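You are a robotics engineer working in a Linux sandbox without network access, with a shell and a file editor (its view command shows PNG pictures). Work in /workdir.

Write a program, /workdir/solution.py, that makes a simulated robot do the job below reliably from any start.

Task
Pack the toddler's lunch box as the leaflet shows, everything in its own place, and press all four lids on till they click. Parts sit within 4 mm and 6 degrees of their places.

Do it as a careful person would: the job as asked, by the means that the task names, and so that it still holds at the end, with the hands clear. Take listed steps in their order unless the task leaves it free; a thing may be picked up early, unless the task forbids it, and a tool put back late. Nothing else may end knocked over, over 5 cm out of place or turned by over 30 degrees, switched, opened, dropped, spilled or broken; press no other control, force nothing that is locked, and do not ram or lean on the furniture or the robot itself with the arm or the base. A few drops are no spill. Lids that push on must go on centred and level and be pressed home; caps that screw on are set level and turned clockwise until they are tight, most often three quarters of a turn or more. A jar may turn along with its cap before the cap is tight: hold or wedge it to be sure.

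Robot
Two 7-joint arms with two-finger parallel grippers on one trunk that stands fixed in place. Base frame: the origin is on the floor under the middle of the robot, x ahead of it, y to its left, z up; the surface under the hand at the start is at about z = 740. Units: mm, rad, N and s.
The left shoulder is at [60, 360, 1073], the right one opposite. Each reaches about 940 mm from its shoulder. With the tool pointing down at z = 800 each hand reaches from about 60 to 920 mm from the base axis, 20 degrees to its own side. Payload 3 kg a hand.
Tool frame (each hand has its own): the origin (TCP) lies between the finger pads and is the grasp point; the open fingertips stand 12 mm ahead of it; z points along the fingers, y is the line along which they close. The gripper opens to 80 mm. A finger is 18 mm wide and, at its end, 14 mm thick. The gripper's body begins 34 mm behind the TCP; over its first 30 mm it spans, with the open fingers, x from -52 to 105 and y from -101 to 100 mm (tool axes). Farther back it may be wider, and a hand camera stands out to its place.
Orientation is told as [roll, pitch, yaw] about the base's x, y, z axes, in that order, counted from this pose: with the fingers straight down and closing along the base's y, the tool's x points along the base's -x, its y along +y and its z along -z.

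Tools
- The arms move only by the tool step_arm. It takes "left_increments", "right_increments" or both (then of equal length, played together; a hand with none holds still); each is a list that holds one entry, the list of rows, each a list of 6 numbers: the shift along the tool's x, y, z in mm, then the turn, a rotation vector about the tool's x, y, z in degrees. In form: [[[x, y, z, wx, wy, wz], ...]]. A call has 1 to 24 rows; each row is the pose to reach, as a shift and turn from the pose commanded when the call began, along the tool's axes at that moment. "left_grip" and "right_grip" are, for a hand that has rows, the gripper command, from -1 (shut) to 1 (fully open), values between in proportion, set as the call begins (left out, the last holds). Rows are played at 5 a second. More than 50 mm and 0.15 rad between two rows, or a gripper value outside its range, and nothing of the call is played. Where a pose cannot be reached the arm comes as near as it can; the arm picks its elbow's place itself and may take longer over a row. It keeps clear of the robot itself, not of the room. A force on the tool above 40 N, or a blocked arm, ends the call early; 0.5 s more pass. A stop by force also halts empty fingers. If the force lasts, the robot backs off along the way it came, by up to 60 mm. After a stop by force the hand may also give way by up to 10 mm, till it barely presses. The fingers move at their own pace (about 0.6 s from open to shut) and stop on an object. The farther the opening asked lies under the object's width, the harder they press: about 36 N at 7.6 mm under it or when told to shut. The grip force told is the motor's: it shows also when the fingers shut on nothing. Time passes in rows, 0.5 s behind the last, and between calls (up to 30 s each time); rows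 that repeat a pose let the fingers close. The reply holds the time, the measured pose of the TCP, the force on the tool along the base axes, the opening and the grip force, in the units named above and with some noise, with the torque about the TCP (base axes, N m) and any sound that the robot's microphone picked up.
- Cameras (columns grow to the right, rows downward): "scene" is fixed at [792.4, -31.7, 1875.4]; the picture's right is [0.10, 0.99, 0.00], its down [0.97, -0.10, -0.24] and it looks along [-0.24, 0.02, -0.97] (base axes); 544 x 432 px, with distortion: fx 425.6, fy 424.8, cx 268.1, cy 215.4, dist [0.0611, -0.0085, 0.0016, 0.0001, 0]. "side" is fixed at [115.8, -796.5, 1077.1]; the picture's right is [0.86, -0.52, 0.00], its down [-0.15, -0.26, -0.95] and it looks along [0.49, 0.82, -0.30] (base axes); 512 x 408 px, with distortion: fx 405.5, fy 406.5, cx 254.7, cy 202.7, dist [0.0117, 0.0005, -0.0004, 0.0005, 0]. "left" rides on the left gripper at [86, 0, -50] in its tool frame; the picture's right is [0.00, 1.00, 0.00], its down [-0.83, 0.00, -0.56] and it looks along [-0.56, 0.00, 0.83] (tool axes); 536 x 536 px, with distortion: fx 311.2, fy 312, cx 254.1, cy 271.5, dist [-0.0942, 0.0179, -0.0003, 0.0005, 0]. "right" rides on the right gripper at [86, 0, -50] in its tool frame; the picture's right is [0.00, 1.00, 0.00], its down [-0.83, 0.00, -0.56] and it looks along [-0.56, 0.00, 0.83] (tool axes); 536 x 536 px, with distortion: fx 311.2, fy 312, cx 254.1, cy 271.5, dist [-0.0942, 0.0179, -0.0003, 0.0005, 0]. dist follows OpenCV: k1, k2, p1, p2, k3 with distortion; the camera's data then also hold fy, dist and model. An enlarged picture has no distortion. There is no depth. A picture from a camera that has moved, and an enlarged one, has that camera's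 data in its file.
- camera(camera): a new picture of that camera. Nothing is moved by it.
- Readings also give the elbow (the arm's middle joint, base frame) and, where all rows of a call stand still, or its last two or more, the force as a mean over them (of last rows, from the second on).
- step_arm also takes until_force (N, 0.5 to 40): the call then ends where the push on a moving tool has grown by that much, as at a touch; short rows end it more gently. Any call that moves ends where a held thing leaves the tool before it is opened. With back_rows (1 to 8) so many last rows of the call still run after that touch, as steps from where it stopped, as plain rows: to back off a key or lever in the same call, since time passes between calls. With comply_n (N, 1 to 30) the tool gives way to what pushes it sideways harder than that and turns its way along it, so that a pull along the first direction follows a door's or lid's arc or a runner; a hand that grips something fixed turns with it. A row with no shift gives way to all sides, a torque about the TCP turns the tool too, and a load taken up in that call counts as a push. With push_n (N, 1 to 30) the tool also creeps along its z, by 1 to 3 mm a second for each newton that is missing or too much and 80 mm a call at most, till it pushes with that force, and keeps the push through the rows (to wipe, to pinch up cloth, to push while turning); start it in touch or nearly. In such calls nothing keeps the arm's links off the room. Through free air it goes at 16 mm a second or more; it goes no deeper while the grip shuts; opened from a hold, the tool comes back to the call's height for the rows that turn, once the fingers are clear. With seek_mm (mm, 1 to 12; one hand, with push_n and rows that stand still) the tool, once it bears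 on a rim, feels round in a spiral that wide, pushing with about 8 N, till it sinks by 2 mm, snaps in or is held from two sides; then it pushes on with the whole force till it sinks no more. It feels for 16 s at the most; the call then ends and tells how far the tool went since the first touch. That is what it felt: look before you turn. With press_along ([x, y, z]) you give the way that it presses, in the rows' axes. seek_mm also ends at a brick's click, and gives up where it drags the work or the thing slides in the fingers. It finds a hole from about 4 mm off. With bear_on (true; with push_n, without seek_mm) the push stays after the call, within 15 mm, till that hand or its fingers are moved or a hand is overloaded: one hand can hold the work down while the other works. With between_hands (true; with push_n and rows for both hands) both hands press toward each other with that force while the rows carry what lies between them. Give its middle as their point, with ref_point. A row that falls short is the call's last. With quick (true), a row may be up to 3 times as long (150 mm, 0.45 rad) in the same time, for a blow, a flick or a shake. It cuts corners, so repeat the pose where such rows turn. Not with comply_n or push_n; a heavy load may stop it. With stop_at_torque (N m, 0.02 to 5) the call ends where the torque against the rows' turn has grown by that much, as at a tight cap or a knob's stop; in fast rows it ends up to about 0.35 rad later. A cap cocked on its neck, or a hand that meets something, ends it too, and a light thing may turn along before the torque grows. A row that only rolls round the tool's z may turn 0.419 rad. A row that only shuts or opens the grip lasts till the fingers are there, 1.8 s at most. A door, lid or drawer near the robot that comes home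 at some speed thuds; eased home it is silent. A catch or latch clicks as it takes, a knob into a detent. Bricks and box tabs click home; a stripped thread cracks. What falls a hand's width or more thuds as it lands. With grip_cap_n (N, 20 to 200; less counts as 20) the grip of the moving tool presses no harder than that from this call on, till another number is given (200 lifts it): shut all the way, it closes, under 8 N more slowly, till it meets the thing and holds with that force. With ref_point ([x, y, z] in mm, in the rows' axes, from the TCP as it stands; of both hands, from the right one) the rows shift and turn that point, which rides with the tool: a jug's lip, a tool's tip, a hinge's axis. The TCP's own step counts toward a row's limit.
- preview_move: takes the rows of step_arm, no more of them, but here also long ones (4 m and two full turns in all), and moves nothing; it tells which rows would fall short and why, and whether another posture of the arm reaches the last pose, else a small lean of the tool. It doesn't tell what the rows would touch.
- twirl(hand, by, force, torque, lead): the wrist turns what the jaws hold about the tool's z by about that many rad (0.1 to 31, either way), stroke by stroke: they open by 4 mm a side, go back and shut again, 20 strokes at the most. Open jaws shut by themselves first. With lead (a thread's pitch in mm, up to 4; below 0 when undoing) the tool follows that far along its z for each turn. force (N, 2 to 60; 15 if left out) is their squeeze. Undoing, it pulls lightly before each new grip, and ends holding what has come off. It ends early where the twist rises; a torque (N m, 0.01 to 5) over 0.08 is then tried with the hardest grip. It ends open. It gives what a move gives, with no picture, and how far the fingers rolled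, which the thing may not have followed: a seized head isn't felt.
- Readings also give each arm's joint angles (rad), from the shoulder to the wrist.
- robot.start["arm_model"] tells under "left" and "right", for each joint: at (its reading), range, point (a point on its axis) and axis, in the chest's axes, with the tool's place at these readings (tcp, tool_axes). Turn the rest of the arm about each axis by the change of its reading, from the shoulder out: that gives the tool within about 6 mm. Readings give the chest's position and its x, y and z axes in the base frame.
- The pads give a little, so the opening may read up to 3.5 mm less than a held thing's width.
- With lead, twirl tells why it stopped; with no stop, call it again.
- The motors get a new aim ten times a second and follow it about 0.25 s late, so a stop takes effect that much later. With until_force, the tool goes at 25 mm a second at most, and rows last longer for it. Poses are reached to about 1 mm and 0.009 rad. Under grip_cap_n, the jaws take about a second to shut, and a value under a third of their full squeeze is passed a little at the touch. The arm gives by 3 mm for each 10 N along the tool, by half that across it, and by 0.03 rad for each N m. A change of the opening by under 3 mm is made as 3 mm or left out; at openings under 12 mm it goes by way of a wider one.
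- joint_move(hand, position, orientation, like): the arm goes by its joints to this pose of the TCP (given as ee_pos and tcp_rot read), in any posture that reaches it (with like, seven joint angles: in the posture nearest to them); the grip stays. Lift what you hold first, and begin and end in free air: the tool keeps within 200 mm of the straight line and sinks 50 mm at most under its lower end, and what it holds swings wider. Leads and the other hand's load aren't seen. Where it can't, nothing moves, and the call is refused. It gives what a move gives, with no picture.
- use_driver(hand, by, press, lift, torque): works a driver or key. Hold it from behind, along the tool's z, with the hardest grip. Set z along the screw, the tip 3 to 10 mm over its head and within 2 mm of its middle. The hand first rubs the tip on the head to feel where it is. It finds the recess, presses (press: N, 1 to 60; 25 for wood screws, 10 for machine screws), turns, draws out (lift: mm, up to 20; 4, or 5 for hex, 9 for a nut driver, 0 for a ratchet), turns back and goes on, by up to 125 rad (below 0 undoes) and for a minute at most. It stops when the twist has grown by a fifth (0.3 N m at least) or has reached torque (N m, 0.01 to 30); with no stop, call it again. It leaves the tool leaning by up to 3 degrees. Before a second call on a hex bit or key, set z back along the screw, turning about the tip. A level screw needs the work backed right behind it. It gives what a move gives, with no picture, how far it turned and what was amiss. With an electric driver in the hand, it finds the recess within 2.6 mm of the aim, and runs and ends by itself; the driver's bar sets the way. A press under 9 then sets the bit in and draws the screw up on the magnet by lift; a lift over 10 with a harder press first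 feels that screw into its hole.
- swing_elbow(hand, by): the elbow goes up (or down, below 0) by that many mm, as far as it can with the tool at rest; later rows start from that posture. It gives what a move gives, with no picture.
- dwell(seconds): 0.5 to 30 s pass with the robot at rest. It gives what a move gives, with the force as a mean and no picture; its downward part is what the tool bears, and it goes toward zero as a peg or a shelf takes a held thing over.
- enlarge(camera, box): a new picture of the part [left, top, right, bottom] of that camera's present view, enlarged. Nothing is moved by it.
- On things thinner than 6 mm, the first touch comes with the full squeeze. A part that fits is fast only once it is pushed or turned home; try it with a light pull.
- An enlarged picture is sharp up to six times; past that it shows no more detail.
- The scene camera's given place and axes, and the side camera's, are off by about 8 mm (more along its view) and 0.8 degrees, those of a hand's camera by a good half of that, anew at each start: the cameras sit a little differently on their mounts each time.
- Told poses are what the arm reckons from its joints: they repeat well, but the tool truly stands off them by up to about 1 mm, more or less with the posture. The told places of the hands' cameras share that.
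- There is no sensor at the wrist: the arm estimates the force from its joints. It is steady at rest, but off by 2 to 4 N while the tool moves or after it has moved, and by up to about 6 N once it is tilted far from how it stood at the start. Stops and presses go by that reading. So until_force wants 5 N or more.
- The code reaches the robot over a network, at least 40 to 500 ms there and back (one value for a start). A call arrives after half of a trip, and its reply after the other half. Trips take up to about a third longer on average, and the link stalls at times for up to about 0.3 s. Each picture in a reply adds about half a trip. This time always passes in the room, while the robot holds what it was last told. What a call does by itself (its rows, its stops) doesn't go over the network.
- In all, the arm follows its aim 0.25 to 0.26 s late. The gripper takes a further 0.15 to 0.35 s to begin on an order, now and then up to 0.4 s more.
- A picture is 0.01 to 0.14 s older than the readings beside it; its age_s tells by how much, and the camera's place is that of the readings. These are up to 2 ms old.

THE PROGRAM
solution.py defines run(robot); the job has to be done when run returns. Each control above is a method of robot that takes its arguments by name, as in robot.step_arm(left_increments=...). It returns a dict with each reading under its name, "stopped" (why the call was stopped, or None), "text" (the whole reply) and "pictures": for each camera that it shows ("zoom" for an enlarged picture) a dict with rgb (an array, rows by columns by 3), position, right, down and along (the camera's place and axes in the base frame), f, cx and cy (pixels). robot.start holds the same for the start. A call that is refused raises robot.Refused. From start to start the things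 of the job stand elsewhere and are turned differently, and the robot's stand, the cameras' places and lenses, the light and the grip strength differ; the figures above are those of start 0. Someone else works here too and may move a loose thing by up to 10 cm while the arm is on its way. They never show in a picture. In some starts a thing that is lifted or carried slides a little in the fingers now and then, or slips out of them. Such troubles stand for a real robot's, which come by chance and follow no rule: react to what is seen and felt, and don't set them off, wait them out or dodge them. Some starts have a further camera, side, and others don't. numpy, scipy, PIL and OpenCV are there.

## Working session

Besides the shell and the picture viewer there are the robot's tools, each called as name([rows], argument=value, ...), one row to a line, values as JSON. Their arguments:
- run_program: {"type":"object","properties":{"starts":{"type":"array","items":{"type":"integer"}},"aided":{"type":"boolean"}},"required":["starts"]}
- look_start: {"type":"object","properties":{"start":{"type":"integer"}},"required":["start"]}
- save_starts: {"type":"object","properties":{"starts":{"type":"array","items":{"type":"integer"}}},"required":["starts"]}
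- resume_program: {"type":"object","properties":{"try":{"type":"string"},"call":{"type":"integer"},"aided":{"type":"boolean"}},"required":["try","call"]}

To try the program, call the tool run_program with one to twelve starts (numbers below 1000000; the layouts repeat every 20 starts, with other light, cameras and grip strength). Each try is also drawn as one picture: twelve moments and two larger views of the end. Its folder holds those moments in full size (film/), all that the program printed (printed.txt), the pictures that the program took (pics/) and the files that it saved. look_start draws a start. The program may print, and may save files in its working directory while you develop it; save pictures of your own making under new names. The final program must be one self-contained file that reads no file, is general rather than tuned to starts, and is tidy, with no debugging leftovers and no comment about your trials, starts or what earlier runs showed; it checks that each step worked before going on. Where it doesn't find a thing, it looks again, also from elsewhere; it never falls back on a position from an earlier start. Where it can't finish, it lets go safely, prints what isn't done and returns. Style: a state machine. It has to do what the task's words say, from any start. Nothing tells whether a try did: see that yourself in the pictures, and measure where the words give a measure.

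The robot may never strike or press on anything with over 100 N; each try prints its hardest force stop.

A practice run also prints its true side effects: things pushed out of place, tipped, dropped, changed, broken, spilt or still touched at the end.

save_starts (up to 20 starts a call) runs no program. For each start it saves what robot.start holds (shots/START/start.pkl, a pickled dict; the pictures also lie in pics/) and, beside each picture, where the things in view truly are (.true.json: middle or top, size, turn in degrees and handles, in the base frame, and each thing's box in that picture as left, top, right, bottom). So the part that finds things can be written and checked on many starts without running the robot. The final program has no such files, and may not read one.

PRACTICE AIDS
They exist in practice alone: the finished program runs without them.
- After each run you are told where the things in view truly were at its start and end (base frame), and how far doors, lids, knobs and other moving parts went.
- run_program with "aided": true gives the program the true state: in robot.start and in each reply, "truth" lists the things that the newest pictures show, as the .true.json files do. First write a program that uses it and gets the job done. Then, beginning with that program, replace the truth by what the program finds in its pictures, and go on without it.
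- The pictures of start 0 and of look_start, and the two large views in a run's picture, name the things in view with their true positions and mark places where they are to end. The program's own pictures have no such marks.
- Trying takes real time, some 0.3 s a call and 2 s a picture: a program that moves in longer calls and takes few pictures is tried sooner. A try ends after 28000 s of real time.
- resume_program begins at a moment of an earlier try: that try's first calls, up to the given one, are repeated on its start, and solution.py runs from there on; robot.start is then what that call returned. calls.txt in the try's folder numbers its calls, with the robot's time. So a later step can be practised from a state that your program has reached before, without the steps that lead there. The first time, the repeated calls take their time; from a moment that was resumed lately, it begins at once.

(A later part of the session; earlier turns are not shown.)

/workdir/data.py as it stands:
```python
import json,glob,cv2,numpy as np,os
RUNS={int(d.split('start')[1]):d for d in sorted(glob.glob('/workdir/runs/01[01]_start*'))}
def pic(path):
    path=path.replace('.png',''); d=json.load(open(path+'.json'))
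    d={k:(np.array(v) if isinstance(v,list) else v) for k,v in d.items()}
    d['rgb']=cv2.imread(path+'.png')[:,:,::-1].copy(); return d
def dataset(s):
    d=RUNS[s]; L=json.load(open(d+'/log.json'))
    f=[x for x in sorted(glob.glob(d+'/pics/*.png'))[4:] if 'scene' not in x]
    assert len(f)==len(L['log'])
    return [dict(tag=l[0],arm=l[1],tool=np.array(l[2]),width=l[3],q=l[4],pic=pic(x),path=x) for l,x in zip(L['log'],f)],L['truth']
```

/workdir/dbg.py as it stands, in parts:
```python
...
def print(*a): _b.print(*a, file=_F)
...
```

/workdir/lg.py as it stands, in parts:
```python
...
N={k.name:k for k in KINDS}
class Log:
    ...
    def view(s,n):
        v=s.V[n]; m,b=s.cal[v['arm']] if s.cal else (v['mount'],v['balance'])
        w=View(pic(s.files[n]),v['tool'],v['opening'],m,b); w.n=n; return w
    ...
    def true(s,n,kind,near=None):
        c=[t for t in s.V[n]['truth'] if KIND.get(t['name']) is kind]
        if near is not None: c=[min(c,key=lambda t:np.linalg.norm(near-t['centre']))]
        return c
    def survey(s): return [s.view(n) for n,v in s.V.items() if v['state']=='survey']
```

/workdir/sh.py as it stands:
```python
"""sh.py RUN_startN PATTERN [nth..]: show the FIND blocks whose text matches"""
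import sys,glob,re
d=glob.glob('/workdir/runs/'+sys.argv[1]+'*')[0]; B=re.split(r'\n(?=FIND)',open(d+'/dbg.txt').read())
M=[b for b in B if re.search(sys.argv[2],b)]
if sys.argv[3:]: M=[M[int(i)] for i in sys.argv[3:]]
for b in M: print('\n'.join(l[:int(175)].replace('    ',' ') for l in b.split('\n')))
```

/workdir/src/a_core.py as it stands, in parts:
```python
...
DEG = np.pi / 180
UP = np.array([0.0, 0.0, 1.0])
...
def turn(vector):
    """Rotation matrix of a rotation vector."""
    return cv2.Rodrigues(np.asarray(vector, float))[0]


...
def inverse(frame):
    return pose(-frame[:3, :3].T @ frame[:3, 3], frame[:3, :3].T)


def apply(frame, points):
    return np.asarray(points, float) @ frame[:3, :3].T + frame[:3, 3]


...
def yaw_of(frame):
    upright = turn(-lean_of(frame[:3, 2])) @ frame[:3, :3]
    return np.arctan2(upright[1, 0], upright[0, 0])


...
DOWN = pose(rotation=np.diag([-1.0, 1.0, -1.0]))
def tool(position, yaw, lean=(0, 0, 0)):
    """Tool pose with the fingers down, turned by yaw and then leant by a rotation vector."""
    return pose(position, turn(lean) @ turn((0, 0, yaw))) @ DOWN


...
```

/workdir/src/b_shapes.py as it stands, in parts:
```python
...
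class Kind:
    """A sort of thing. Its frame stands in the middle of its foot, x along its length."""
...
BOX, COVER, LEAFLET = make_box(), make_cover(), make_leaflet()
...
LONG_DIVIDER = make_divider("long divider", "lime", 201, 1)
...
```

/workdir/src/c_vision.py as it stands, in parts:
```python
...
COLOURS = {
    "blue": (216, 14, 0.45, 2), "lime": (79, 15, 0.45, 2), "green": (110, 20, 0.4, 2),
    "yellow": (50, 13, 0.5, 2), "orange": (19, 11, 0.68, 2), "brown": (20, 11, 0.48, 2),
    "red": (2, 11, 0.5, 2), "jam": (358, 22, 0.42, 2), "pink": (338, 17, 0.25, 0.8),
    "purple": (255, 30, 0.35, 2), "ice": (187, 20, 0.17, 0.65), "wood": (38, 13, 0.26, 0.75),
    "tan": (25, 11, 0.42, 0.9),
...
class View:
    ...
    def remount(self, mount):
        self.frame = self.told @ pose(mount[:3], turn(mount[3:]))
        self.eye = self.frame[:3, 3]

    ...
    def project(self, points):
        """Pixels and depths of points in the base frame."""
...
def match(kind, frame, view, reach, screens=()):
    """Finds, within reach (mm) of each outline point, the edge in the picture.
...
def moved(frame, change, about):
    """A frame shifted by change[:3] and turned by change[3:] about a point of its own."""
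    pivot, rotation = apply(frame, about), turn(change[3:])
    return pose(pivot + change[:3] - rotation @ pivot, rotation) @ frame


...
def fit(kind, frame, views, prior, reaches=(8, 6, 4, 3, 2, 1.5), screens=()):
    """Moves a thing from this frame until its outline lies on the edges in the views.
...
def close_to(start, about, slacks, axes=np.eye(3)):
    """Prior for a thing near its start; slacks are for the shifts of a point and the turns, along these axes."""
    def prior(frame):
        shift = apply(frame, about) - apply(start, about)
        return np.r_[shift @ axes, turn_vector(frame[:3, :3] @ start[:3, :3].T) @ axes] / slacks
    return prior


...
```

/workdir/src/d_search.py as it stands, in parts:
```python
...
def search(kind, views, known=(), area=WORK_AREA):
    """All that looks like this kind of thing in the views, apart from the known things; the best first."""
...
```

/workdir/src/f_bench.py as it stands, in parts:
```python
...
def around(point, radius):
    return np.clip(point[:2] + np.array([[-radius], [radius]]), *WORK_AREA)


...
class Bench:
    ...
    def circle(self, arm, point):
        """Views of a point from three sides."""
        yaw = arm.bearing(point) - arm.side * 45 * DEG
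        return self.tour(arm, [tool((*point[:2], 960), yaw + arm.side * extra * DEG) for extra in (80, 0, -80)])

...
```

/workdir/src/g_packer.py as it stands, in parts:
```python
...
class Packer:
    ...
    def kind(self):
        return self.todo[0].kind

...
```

```bash
cd /workdir; python rep.py 026; python st.py 026
```

```text
== 026_start62 ['END #449 t778 cpu46']
  long divider: it does not go down into its place
  short divider: #108 l [ 695.8 -131.9  792.6] F[-1.4  0.1  1.9] w0.0/20.5  ['left hand out of reach, approached as far as the arm can: row 7 (row 7: the arm is stretched; short by 3
  short divider: off[ 2.7 -1.3 -0. ] TRUE-err[-0.  -0.1  0. ] y0.0 t0/0
  pot lid: off[ 2.2  0.8 -0.1] TRUE-err[-2.3 -1.3  1.1] y0.0 t0/0
  NUDGE check
  rice cake: off[ 2.2 -1.6  0.3] TRUE-err[-2.5  1.4  0. ] y0.0 t0/0
  NUDGE check
  rice cake: off[ 1.9 -1.7  0.7] TRUE-err[-2.5  1.4  0. ] y0.0 t0/0
  NUDGE check
  rice cake: off[ 1.8 -1.6  1. ] TRUE-err[-2.5  1.4  0. ] y0.0 t0/0
== 026_start70 ['END #524 t952 cpu55']
  sandwich: there is none that a hand can take
  Not done: sandwich, fork, spoon, ice pack, box lid
== 026_start73 ['END #160 t303 cpu33']
  long divider: it does not go down into its place
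  Not done: long divider, short divider, short divider, orange pot, green pot, purple pot, pot lid, pot lid, pot lid, muffin, rice c
== 026_start74 ['END #410 t770 cpu43']
  spoon: off[3.4 1.  0.1] TRUE-err[-2.5 -0.2 -0.2] y0.0 t0/0
  NUDGE check
== 026_start76 ['END #411 t747 cpu46']
  short divider: off[ 2.8 -0.3  0. ] TRUE-err[-0.3  0.4  0. ] y0.0 t0/0
  rice cake: it is not under the hand
  box lid: off[ 1.9  2.8 -0.3]
== 026_start77 ['END #502 t1094 cpu58']
  short divider: off[ 2.9 -0.4  0. ] TRUE-err[-1.  1.  0.] y0.0 t0/0
  orange pot: it did not come up with the hand
  SEEK [(array([ 565.4, -258.5,  758.9]), 's0.92', False, 'err[ 0.4  0.5 -0.1] y0.0 t0/0')] find
  purple pot: it did not come up with the hand
  purple pot: it slipped out of the fingers
  SEEK [(array([ 533.7, -343.7,  759.1]), 's0.95', False, 'err[0.7 0.3 0.1] y0.0 t0/0')] find
  pot lid: off[1.3 2.3 0.1] TRUE-err[-1.5 -2.5  0.1] y0.0 t0/0
  NUDGE check
  pot lid: the right hand was stopped on its way: stopped in row 8 (right hand): the held thing left the tool; the commanded pose is
  SEEK [(array([ 526.2, -218. ,  745.4]), 's0.91', False, ''), (array([ 614.7, -103. ,  782.3]), 's0.82', True, 'err[ 0.7 -0.   0.3] y0.0 t0/0'), (array([614.1, -34.5, 782.4]), 's0.82', True, '')] fin
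  pot lid: it does not go down into its place
  NUDGE check
  rice cake: it did not come up with the hand
== 026_start81 ['END #453 t886 cpu46']
  spoon: via [640.  200.  749.7]
  spoon: off[-2.8  1.2 -0. ] TRUE-err[ 3.5  0.6 -0.2] y0.0 t0/0
  NUDGE check
  box lid: off[ 3.2  2.1 -0.2]
== 026_start85 ['END #406 t833 cpu43']
  rice cake: off[ 2.1 -0.9  0.6] TRUE-err[-2.5  1.5  0. ] y0.0 t0/0
  NUDGE check
  box lid: off[ 2.2  2.1 -0.2]
long divider   n  7 score min 0.72 med 1.00 | off med 0.9 max 1.3 | true med 0.5 top [1.  1.  1.1] yaw max 0.0 | hand min 0.79 med 0.86
short divider  n 14 score min 0.57 med 0.95 | off med 0.7 max 3.0 | true med 1.0 top [1.  1.  1.4] yaw max 0.0 | hand min 0.85 med 0.95
pot            n 21 score min 0.66 med 0.85 | off med 0.7 max 1.6 | true med 0.7 top [1.6 1.6 1.6] yaw max 0.0 | hand min 0.78 med 0.89
pot lid        n 25 score min 0.94 med 1.00 | off med 1.3 max 2.6 | true med 1.8 top [2.1 2.6 2.9] yaw max 0.0 | hand min 0.83 med 0.89
muffin         n  7 score min 0.60 med 0.78 | off med 0.6 max 1.3 | true med 0.7 top [0.7 0.7 1.6] yaw max 0.0 | hand min 0.83 med 0.88
rice cake      n 17 score min 0.64 med 0.81 | off med 1.0 max 2.7 | true med 0.7 top [2.9 2.9 2.9] yaw max 0.0 | hand min 0.59 med 0.75
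sandwich       n 13 score min 0.91 med 0.99 | off med 0.6 max 1.4 | true med 0.7 top [1.6 1.6 1.6] yaw max 1.0 | hand min 0.75 med 0.84
fork           n  6 score min 0.46 med 0.55 | off med 0.3 max 0.7 | true med 0.9 top [0.9 1.3 1.5] yaw max 1.0 | hand min 0.65 med 0.72
spoon          n  8 score min 0.48 med 0.66 | off med 1.8 max 3.5 | true med 1.7 top [2.5 2.5 3.6] yaw max 0.0 | hand min 0.71 med 0.84
ice pack       n  6 score min 0.70 med 0.72 | off med 1.3 max 1.8 | true med 1.0 top [1.  1.1 1.1] yaw max 1.0 | hand min 0.50 med 0.79
box lid        n  6 score min 1.00 med 1.00 | off med 2.7 max 3.8 | true med nan top [0. 0. 0.] yaw max nan | hand min 0.76 med 0.97
```

```bash
cd /workdir; head -32 runs/026_start73/dbg.txt | cut -c1-170; cat > v5.py <<'EOF'
from lg import *
L=Log('026_start73'); s=L.snaps[min(L.snaps)]; print(s['box'])
n=[n for n,v in L.V.items() if v['state']=='aim'][0]; ms=[n for n,v in L.V.items() if v['state']=='survey'][-3:-1]
ims=[cv2.resize(L.view(k).raw,(520,520)) for k in ms+[n]]
cv2.imwrite('a.png',np.hstack(ims)[...,::-1])
EOF
python v5.py
```

```text
 mounts [array([ 4.5, -0.5,  4.4, -0.5, -0.2, -0.3]), array([ 3.5, -0.6,  8.2,  0.1,  0.2, -0.5])] missing {}
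FIND long divider #32 t66 cpu27 j3 0.1 0.5
  plan left c1 at[797.7 239.2 764. ] pick t0 c1 o23 l0.0 g(0,p0) place z776 fall0 
    relocate long divider v35 s1.00 n119 d[-1.2  1.4 -0. ] a0.0 err[0.4 0.6 0. ] y-0.3 t0/0
    close_in long divider v37 s0.74 n107 d[-0.3  0.  -0. ] a0.1 err[ 0.1  0.6 -0. ] y-0.4 t0/0
    grasp #40 w3.4/31.1
    load_in_hand long divider v43 s0.46 n70 d[-0.3 -0.1 -0.2] a0.3 err[ 0.3  0.  -0.4] y0.1 t0/0
    load_in_hand long divider v43 s0.84 n73 d[-1.7 -0.8 -3.6] a3.0 err[-1.1 -0.7 -6.8] y0.3 t3/0
    follow_box lunch box v43 s0.65 n85 d[ 0.2  0.1 -0.7] a0.1 err[  4.3 -35.9  -1.3] y0.3 t0/0
     #46 l [677.  -90.  824.6] F[-0.9  0.4 -0.3] w3.4/31.4 row 5 (left hand): the force on the tool changed by as much as w 
long divider: it does not go down into its place
RECOVER long divider #46 t118 cpu28 j3 0.2 0.2
    load_in_hand long divider v49 s0.39 n70 d[-0.1 -0.  -0.2] a0.7 err[ 0.5  0.7 -0.9] y-0.5 t2/3
    load_in_hand long divider v49 s0.83 n70 d[-1.3 -1.4 -2.8] a6.1 err[-0.7 -0.7 -6.5] y-0.3 t4/3
    follow_box lunch box v49 s0.67 n88 d[ 0.1 -0.  -0.6] a0.1 err[  4.4 -35.9  -1.3] y0.2 t0/0
     #52 l [677.5 -91.2 827.5] F[ 0.1 -0.3 -0.5] w3.4/31.1 row 6 (left hand): the force on the tool changed by as much as w 
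long divider: it does not go down into its place
RECOVER long divider #52 t126 cpu28 j3 0.2 0.2
    load_in_hand long divider v55 s0.34 n70 d[-0.   0.1 -0.2] a0.7 err[ 0.3  0.8 -0.3] y-0.1 t6/1
    load_in_hand long divider v55 s0.81 n70 d[-1.3 -1.6 -2.8] a6.7 err[-1.  -0.8 -5.9] y0.1 t1/1
    follow_box lunch box v55 s0.69 n88 d[-0.2  0.  -0.7] a0.0 err[  4.1 -35.9  -1.3] y0.2 t0/0
     #58 l [677.2 -91.  828.7] F[-0.1  2.3  0.3] w3.4/30.3 row 6 (left hand): the force on the tool changed by as much as w 
long divider: it does not go down into its place
RECOVER long divider #58 t134 cpu29 j3 0.2 0.2
    load_in_hand long divider v61 s0.92 n70 d[-0.2  0.  -0.1] a0.8 err[-0.2  1.3  0. ] y-1.0 t6/2
    lower #65 d[ 0.8 -0.9 -0.3] w3.4/31.6
FIND long divider #67 t151 cpu29 j3 0.2 0.2
  plan left c1 at[796.9 239.8 763.7] pick t1 c1 o23 l0.0 g(0,p0) place z776 fall0 
    relocate long divider v69 s1.00 n119 d[ 0.2 -0.4  0.3] a0.5 err[0.1 0.4 0. ] y0.1 t0/0
    close_in long divider v71 s0.71 n109 d[-0.1  0.1  0. ] a0.2 err[0.  0.5 0. ] y0.0 t0/0
    grasp #74 w3.4/31.1
    load_in_hand long divider v77 s0.46 n70 d[-0.3 -0.1 -0.2] a0.3 err[ 0.3  0.2 -0.1] y-0.3 t0/0
[[ -1.    0.1   0.  656.1]
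 [ -0.1  -1.    0.  -78. ]
 [  0.    0.    1.  740. ]
 [  0.    0.    0.    1. ]]
```

View /workdir/a.png

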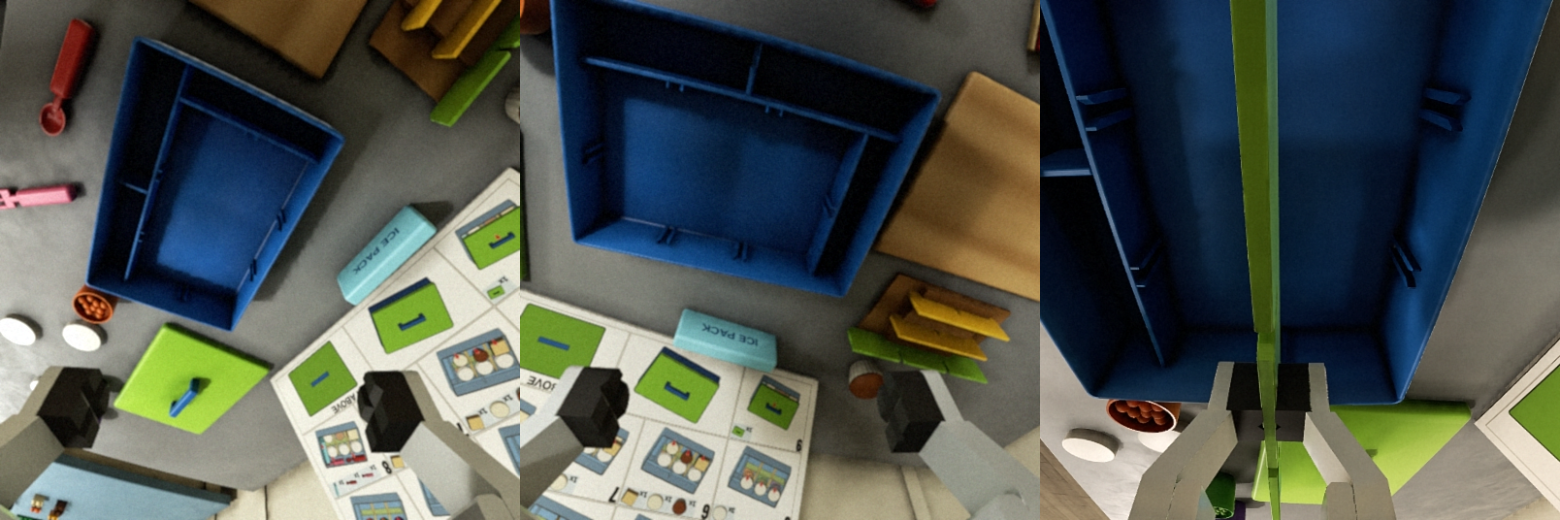

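```bash
cd /workdir; python sh.py 026_start62 'FIND long' | cut -c1-140; grep -h "load_in_hand .* divider" runs/0{15,20,23,26}_start*/dbg.txt | awk '{k=$4; if(k==p){print q; print $0} p=k; q=$0}' | uniq | cut -c17-130 | awk '{print}' | grep -v "v\(43\|49\|55\|77\|83\|89\|11[0-9]\|12[0-9]\|14[0-9]\|15[0-9]\) s0.\(3\|4\|8\)[0-9] n7[03]" | head -30; cat > v5.py <<'EOF'
from lg import *
L=Log('026_start73'); F=[f for f in L.fits if f[0]=='load_in_hand' and f[5]==[43]]; v=L.view(43); out=[]
for f in F[:2]:
    im=cv2.resize(v.raw,None,fx=2,fy=2,interpolation=cv2.INTER_CUBIC)
    e=match(LONG_DIVIDER,f[3],v,2.0); p=v.project(apply(f[3],e[:,:3]))[0]
    for q,r in zip(p,e): cv2.circle(im,tuple((q*2+.5).astype(int)),2,(255,255,255) if r[8]>.5 and abs(r[9])<max(1/r[7],1.2) else (255,0,0),-1)
    out.append(im[:,340:640])
out.append(cv2.resize(v.raw,None,fx=2,fy=2,interpolation=cv2.INTER_CUBIC)[:,340:640])
cv2.imwrite('a.png',np.hstack(out)[...,::-1])
EOF
python v5.py
```

```text
FIND long divider #32 t62 cpu25 j3 0.4 0.4
  plan left c1 at[797.7 191.3 763.9] pick t0 c1 o23 l0.0 g(0,p0) place z776 fall0 
 relocate long divider v35 s0.98 n119 d[-1.1 -0.1  0.1] a0.1 err[0.6 1.2 0. ] y0.1 t0/0
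 close_in long divider v37 s0.92 n115 d[-0.4  0.4  0.2] a0.4 err[0.2 1.6 0.2] y-0.1 t0/0
 grasp #40 w3.5/28.2
 load_in_hand long divider v43 s0.56 n70 d[-0.1 -0.9 -0.4] a0.5 err[-0.7  0.1 -0.6] y0.5 t1/1
 load_in_hand long divider v43 s0.81 n72 d[-1.3  0.  -3. ] a1.4 err[-1.8  1.1 -6.3] y0.6 t2/1
 follow_box lunch box v43 s0.94 n96 d[ 0.3 -0.   0.6] a0.0 err[ 0.8 -0.3 -0.1] y-0.5 t0/0
  #46 l [ 692.4 -105.   791.7] F[-2.6  1.5 -0.2] w3.5/28.9 row 12 (left hand): the force on the tool changed by as much as  
long divider: it does not go down into its place
RECOVER long divider #46 t111 cpu26 j3 0.6 0.1
 load_in_hand long divider v49 s0.39 n68 d[ 0.2 -0.4 -0.3] a0.7 err[ 0.1  1.8 -1.3] y-0.1 t1/9
 load_in_hand long divider v49 s0.83 n71 d[-0.8 -0.8 -1.4] a5.2 err[-0.9  1.4 -5.4] y-0.1 t4/9
 follow_box lunch box v49 s0.92 n108 d[-0.6  1.7  0.5] a0.0 err[ 0.2  0.3 -0.2] y-0.5 t0/0
  #52 l [ 692.2 -104.7  792.1] F[-1.3  1.   0. ] w3.5/29.0 row 13 (left hand): the force on the tool changed by as much as  
long divider: it does not go down into its place
RECOVER long divider #52 t121 cpu26 j3 0.5 0.1
 load_in_hand long divider v55 s0.41 n70 d[ 0.6 -0.1 -0.3] a0.7 err[ 0.2  3.8 -0.4] y-0.5 t5/9
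 load_in_hand long divider v55 s0.83 n72 d[-0.5 -1.4 -1.3] a6.9 err[-1.   2.5 -4.5] y-0.6 t2/9
 follow_box lunch box v55 s0.98 n146 d[ 0.2 -0.2  0.6] a0.1 err[ 0.5  1.2 -0. ] y0.6 t0/0
  #58 l [ 691.8 -103.9  791.9] F[0.  0.7 1.4] w3.5/29.1 row 13 (left hand): the force on the tool changed by as much as  
long divider: it does not go down into its place
RECOVER long divider #58 t130 cpu27 j3 0.5 0.1
 load_in_hand long divider v61 s0.68 n73 d[ 0.8  0.1 -0.2] a0.8 err[ 0.7  3.9 -1. ] y0.1 t6/9
 load_in_hand long divider v61 s0.81 n74 d[ 0.1 -3.7  0.3] a10.9 err[-0.   0.1 -3.5] y0.2 t5/9
 lower #65 d[-0.1 -0.7  0.1] w3.5/29.7
FIND long divider #67 t146 cpu27 j3 0.4 0.1
  plan left c1 at[796.2 191.1 764.3] pick t1 c1 o23 l0.0 g(0,p0) place z776 fall0 
 relocate long divider v69 s0.98 n119 d[ 1.   1.  -0.3] a0.5 err[1.3 1.1 0. ] y0.4 t0/0
 close_in long divider v71 s0.94 n116 d[-0.7  0.1  0.1] a0.3 err[0.6 1.2 0.2] y0.3 t0/0
 grasp #74 w3.5/28.9
 load_in_hand long divider v77 s0.49 n74 d[-0.  -1.7 -0.4] a0.5 err[-0.3 -0.4  0.1] y-0.1 t0/1
 load_in_hand long divider v77 s0.79 n73 d[-1.4  0.4 -3.1] a1.4 err[-1.7  1.8 -5.5] y-0.2 t1/1
 follow_box lunch box v77 s0.91 n101 d[ 1.2 -1.   0.4] a0.2 err[ 0.7  1.2 -0.2] y0.4 t0/0
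 lower #81 d[-0.9  0.2 -2.9] w3.5/29.0
  #86 l [ 685.4 -104.3  792.2] F[-2.9 -0.3  0.1] w0.0/20.4 row 9 (left hand): the force on the tool changed by as much as w 
 follow_box lunch box v89 s0.99 n203 d[ 1.9 -0.8  0.4] a0.3 err[ 0.6  0.4 -0.3] y-0.4 t0/0
 measure long divider v89 s0.72 n119 d[ 1.1  0.5 -0. ] a0.2 err[ 1.2  0.2 -0. ] y-0.3 t0/0
 CHECK off[ 1.2  0.4 -0. ] TRUE-err[-0.6 -0.8  0. ] y0.0 t0/0
 long divider v43 s0.98 n59 d[ 0.7  0.6 -0.1] a0.3 err[ 0.5  1.6 -0.1] y-0.2 t0/1
 long divider v43 s0.85 n55 d[ 1.1  4.6 -2.5] a1.5 err[ 0.9  5.6 -2.5] y-0.3 t2/1
 short divider v61 s0.94 n34 d[0.2 1.1 0.1] a0.1 err[-1.3  1.8 -0.1] y0.2 t0/0
 short divider v61 s0.97 n38 d[-0.6  0.7  4.1] a0.6 err[-2.2  1.3  3.9] y-0.0 t0/0
 short divider v79 s0.98 n33 d[0.3 1.1 0.1] a0.1 err[-0.7  1.3  0.4] y0.2 t0/0
 short divider v79 s1.00 n33 d[-0.9  0.6  3.7] a0.5 err[-1.9  0.8  4. ] y-0.0 t0/0
 long divider v43 s0.98 n54 d[-0.1  0.1  0.4] a0.2 err[ 0.6 -0.   0.4] y-0.4 t0/0
 long divider v43 s0.99 n60 d[-0.2  0.3  4.6] a1.5 err[0.5 0.2 4.5] y-0.4 t1/0
 short divider v61 s0.96 n55 d[-0.3 -1.   0.2] a0.0 err[ 0.  -1.3  0.7] y0.0 t0/0
 short divider v61 s0.92 n58 d[-3.1 -1.1  4.1] a2.4 err[-2.8 -1.4  4.6] y0.0 t2/0
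 short divider v67 s1.00 n49 d[-0.2  0.1  0.2] a0.0 err[ 0.8 -1.   1. ] y0.2 t0/0
 short divider v67 s0.95 n58 d[-2.8  0.   3.8] a2.4 err[-1.9 -1.   4.7] y0.2 t2/0
 short divider v85 s0.98 n55 d[ 0.  -1.6  0.2] a0.1 err[ 0.5 -1.5  0.8] y-0.1 t0/0
 short divider v85 s0.98 n56 d[-1.7 -2.   4.5] a1.3 err[-1.1 -1.9  5.1] y-0.4 t1/0
 long divider v43 s0.72 n75 d[-1.3  0.1  0.1] a0.1 err[-1.6  0.7  0.3] y-0.4 t0/0
 long divider v43 s0.72 n73 d[-1.4 -0.1  0.7] a0.7 err[-1.7  0.5  0.9] y-0.4 t0/0
 short divider v61 s1.00 n54 d[-1.  -0.2  0.1] a0.2 err[-1.5  0.   0.1] y-0.6 t0/0
 short divider v61 s0.99 n52 d[-2.  -0.3  2. ] a0.8 err[-2.4 -0.1  2. ] y-0.7 t1/0
 short divider v79 s0.98 n52 d[-0.4 -0.1  0.1] a0.2 err[-1.8 -0.9  0.2] y-0.2 t0/0
 short divider v79 s0.99 n51 d[-1.3 -0.3  2.4] a1.2 err[-2.7 -1.1  2.5] y-0.4 t1/0
 long divider v43 s0.95 n68 d[0.2 0.1 0.7] a0.3 err[-0.3  1.3  0.5] y-0.0 t0/0
 long divider v43 s0.93 n66 d[0.2 0.1 4.8] a0.5 err[-0.3  1.3  4.6] y-0.0 t0/0
 short divider v61 s0.76 n65 d[-0.6  0.6  0.2] a0.1 err[-1.6  0.3  2.6] y0.0 t0/3
 short divider v61 s0.94 n67 d[-1.7  0.6  1.6] a5.7 err[-2.7  0.4  3.9] y0.0 t6/3
 short divider v68 s0.95 n66 d[-0.5 -0.4 -0.2] a0.0 err[-3.3 -0.   3.7] y0.3 t0/3
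 short divider v68 s0.95 n66 d[-0.4 -0.4 -0.5] a0.1 err[-3.2 -0.   3.4] y0.3 t0/3
 short divider v74 s0.95 n67 d[ 0.1 -0.   0. ] a0.0 err[-2.9 -0.   3.7] y0.3 t0/2
 short divider v74 s0.94 n67 d[ 0.  -0.   0.2] a0.2 err[-3.  -0.   3.8] y0.3 t0/2
 long divider v43 s0.83 n59 d[ 1.  -0.  -0.1] a0.2 err[1.4 0.8 0.6] y-0.3 t0/0
 long divider v43 s0.83 n59 d[ 1.  -0.6  0.6] a2.9 err[1.4 0.2 1.3] y-0.6 t3/0
```

View /workdir/a.png

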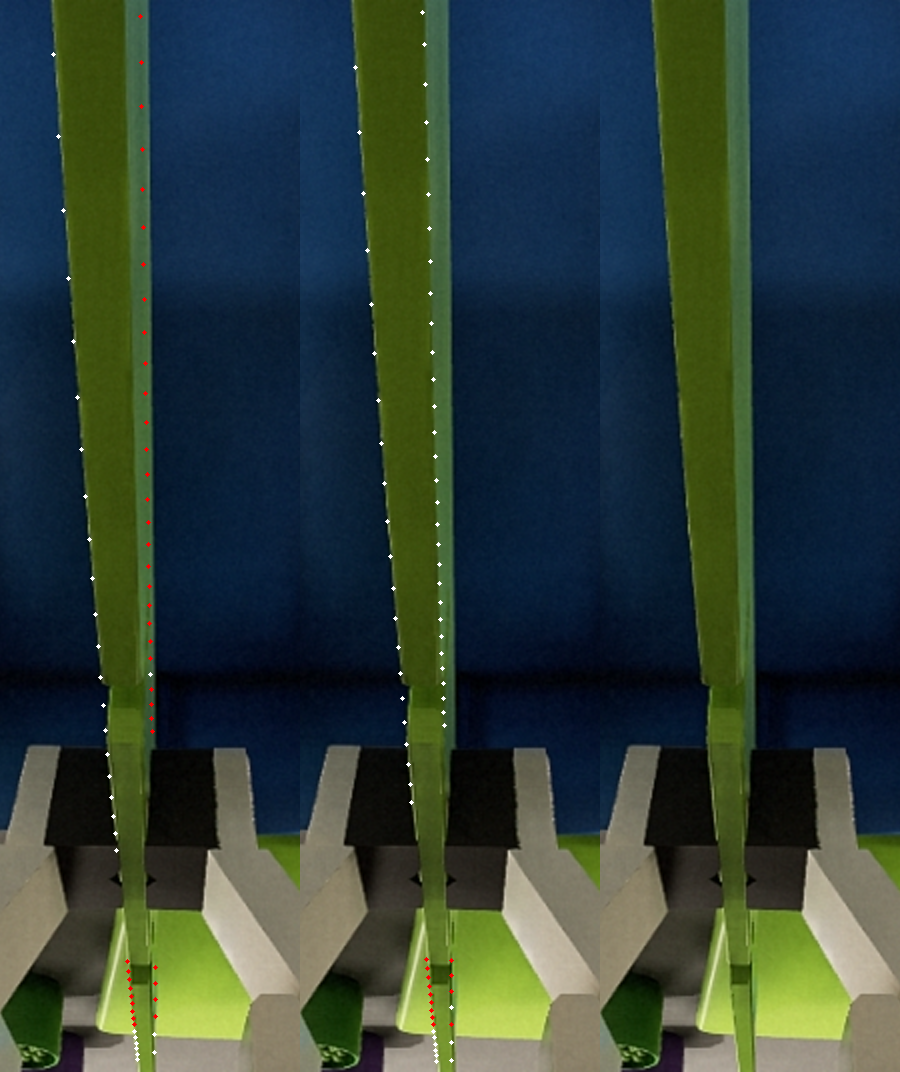

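```bash
cd /workdir; cat > v6.py <<'EOF'
from lg import *
COLOURS['sheen']=(100,78,0.15,2)
rows=[]
for d in sorted(glob.glob('runs/015_*')+glob.glob('runs/02[036]_*')):
    if not os.path.exists(d+'/log.pkl'): continue
    L=Log(d[5:]); seen=set()
    for who,name,f0,f1,sc,ns in L.fits:
        if who!='load_in_hand' or ns[0] in seen or 'divider' not in name: continue
        n=ns[0]; seen.add(n); kind=N[name]; v=L.view(n)
        t=L.true(n,kind,apply(f1,kind.middle))[0]
        pads, axes = apply(inverse(f0), v.tool[:3, 3]), turn((0, 0, yaw_of(v.tool @ DOWN)))
        row=[t['tilt']]
        for shape in (kind,Kind(name,'sheen',2,[(kind.points,'sheen')])):
            b=fit(shape,f0,[v],close_to(f0,pads,(1,1,0.4,0.003,0.005,0.003),axes),(4,2.5,1.5))
            st=moved(f0,np.r_[-3*UP,0,0,0],pads); c=fit(shape,st,[v],close_to(st,pads,(1,1,3,0.01,0.08,0.01),axes),(10,7,4,2.5,1.5))
            row+=[b.score,c.score,((apply(b.frame,kind.middle)-t['centre'])@axes)[1],((apply(b.frame,kind.middle)-apply(f0,kind.middle))@axes)[1]]
        rows.append(row)
        if (min(row[1],row[5])<0.75 or abs(row[3]-row[7])>0.4) and len(seen)<7 and not(d.endswith('73') and len(seen)>1): print(d[5:],n,name[:5],np.round(row,2).tolist())
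r=np.array(rows); r=r[r[:,0]<2]; print(len(r),r.mean(0).round(2).tolist(),r.std(0).round(2).tolist())
EOF
python v6.py; cat > v7.py <<'EOF'
from lg import *
L=Log('026_start73'); V=L.survey(); T=[t for t in L.V[V[-1].n]['truth'] if t['name']=='lunch box'][0]; print(T['centre'])
for own in (V[:7],V[7:]):
    for v in own: v.remount(np.zeros(6))
    for f in search(BOX,own[-3:],area=around(np.array(T['centre']),280)): print(f.middle-T['centre'],yaw_of(f.frame)/DEG,round(f.score,2),f.seen)
    print()
EOF
python v7.py
```

```text
015_start41 43 long  [1.0, 0.98, 0.86, 0.51, 0.74, 0.99, 0.98, 0.03, 0.26]
015_start41 61 short [0.0, 0.94, 0.99, 1.76, 1.12, 0.73, 0.7, 1.74, 1.1]
015_start43 67 short [0.0, 1.0, 0.98, -0.98, 0.05, 0.73, 0.72, -0.97, 0.06]
015_start43 85 short [0.0, 0.98, 0.98, -1.51, -1.58, 0.72, 0.73, -1.48, -1.55]
015_start44 43 long  [0.0, 0.72, 0.72, -1.68, -1.27, 0.96, 0.97, -1.69, -1.29]
015_start44 61 short [0.0, 1.0, 0.99, -0.09, -0.23, 0.7, 0.72, -0.1, -0.23]
015_start44 79 short [0.0, 0.98, 0.99, -1.04, -0.15, 0.72, 0.72, -1.03, -0.14]
015_start45 61 short [3.0, 0.76, 0.93, 0.34, 0.57, 0.55, 0.62, 0.35, 0.58]
015_start45 68 short [3.0, 0.95, 0.94, -0.03, -0.37, 0.46, 0.45, -0.01, -0.35]
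015_start45 74 short [2.0, 0.95, 0.95, -0.03, -0.05, 0.47, 0.46, -0.0, -0.02]
015_start47 61 short [0.0, 0.99, 0.99, 1.34, 0.92, 0.72, 0.73, 1.34, 0.92]
015_start47 79 short [0.0, 0.98, 0.98, 0.6, 0.69, 0.69, 0.7, 0.61, 0.7]
015_start48 61 short [0.0, 0.99, 1.0, -0.61, -0.09, 0.61, 0.61, -0.61, -0.09]
015_start48 79 short [0.0, 0.94, 0.96, 0.1, -0.23, 0.67, 0.73, 0.08, -0.24]
020_start49 87 short [0.0, 0.98, 1.0, 0.7, 0.24, 0.75, 0.75, 0.71, 0.25]
020_start51 65 short [0.0, 0.95, 0.96, 1.12, 1.12, 0.74, 0.74, 1.1, 1.1]
020_start51 87 short [0.0, 0.99, 1.0, 0.84, 1.18, 0.72, 0.72, 0.81, 1.15]
020_start52 65 short [0.0, 0.92, 0.96, 0.69, 0.63, 0.68, 0.75, 0.68, 0.62]
020_start52 87 short [0.0, 0.92, 0.98, 0.08, 0.56, 0.57, 0.64, 0.1, 0.58]
020_start55 97 short [0.0, 0.99, 0.97, 1.04, 0.6, 0.74, 0.72, 1.0, 0.56]
020_start55 119 short [0.0, 1.0, 1.0, -1.6, -0.62, 0.74, 0.76, -1.56, -0.59]
020_start59 89 short [0.0, 0.98, 0.98, -0.43, -0.7, 0.55, 0.62, -0.51, -0.78]
023_start60 65 short [0.0, 0.93, 0.98, 1.42, 1.27, 0.7, 0.72, 1.44, 1.29]
023_start60 87 short [0.0, 0.92, 0.98, 1.04, 1.11, 0.64, 0.69, 1.04, 1.11]
023_start63 87 short [0.0, 1.0, 1.0, -0.39, -0.28, 0.67, 0.68, -0.37, -0.26]
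023_start64 65 short [0.0, 1.0, 0.99, -1.35, -0.83, 0.69, 0.69, -1.33, -0.8]
023_start64 87 short [0.0, 0.96, 0.98, -1.14, -0.94, 0.7, 0.69, -1.13, -0.93]
026_start62 43 long  [1.0, 0.56, 0.81, -0.67, -0.2, 0.77, 0.75, 0.03, 0.49]
026_start62 49 long  [9.0, 0.39, 0.83, 0.34, 0.16, 0.71, 0.8, 0.88, 0.7]
026_start62 55 long  [9.0, 0.41, 0.83, 0.62, 0.57, 0.71, 0.9, 0.83, 0.78]
026_start62 61 long  [9.0, 0.68, 0.81, 0.75, 0.75, 0.27, 0.51, 1.15, 1.15]
026_start62 77 long  [1.0, 0.49, 0.79, -0.34, -0.23, 0.77, 0.76, 0.31, 0.42]
026_start62 99 short [0.0, 0.86, 0.86, -0.43, -0.4, 0.68, 0.64, -0.41, -0.37]
026_start70 84 short [0.0, 1.0, 1.0, 2.45, 1.46, 0.68, 0.67, 2.41, 1.42]
026_start70 106 short [0.0, 0.99, 0.99, 2.23, 1.21, 0.69, 0.71, 2.19, 1.18]
026_start73 43 long  [0.0, 0.46, 0.84, 0.33, -0.33, 0.81, 0.8, 0.7, 0.04]
026_start74 87 short [0.0, 0.97, 0.98, 1.03, 0.53, 0.59, 0.61, 1.02, 0.52]
026_start76 65 short [0.0, 0.94, 1.0, -0.64, -0.67, 0.65, 0.66, -0.65, -0.68]
026_start76 87 short [0.0, 0.98, 1.0, -0.57, -0.72, 0.7, 0.67, -0.56, -0.71]
026_start77 43 long  [0.0, 0.5, 0.87, -1.93, -1.99, 0.98, 0.96, -1.57, -1.62]
026_start77 65 short [1.0, 0.85, 0.84, 0.09, -0.45, 0.69, 0.69, 0.18, -0.36]
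026_start77 87 short [0.0, 0.85, 0.87, -0.47, -0.28, 0.71, 0.71, -0.4, -0.21]
026_start81 84 short [0.0, 0.92, 0.99, 0.38, 0.33, 0.62, 0.71, 0.36, 0.31]
026_start81 106 short [0.0, 0.92, 0.97, 0.22, 0.23, 0.66, 0.75, 0.22, 0.23]
026_start85 65 short [0.0, 1.0, 0.99, -1.21, -1.71, 0.7, 0.75, -1.16, -1.65]
74 [0.14, 0.91, 0.95, -0.11, -0.11, 0.78, 0.79, -0.07, -0.07] [0.34, 0.16, 0.06, 1.09, 0.92, 0.12, 0.11, 1.08, 0.91]
[652.0, -42.0, 768.0]
[-2.5 -0.1 -1.9] 6.2031128894799386 0.35 631
[-1.8 -2.2 -1.8] -173.3319244041083 0.33 635
[-36.7  29.6  -2.1] -84.1652191997702 0.24 550
[-36.7  29.6  -2.1] 95.82453759461713 0.23 553
[39.   4.2 -2.3] 5.178533509950643 0.22 618
[39.   4.  -2.1] 5.154130022284044 0.2 618
[39.4  1.2 -2. ] -175.08517502622624 0.19 621
[39.1  3.3 -2. ] -175.0182960331997 0.16 619

[  9.3 -37.3  -2.1] 5.913724629353066 0.25 547
[  9.4 -37.3  -2.1] -174.12178721391078 0.25 548
[  0.5 -38.3  -1.9] -173.96655428307392 0.23 534
[  0.5 -38.2  -1.8] 6.023921649288619 0.22 535
[ 33.7 -40.1  -2. ] 95.9299704008576 0.22 571
[ 33.7 -40.1  -2. ] -84.0935548844447 0.21 571
[23.6 -1.  -1.9] 11.624113216910386 0.13 635
[22.9 -0.3 -1.9] -167.99672863913008 0.13 637
```

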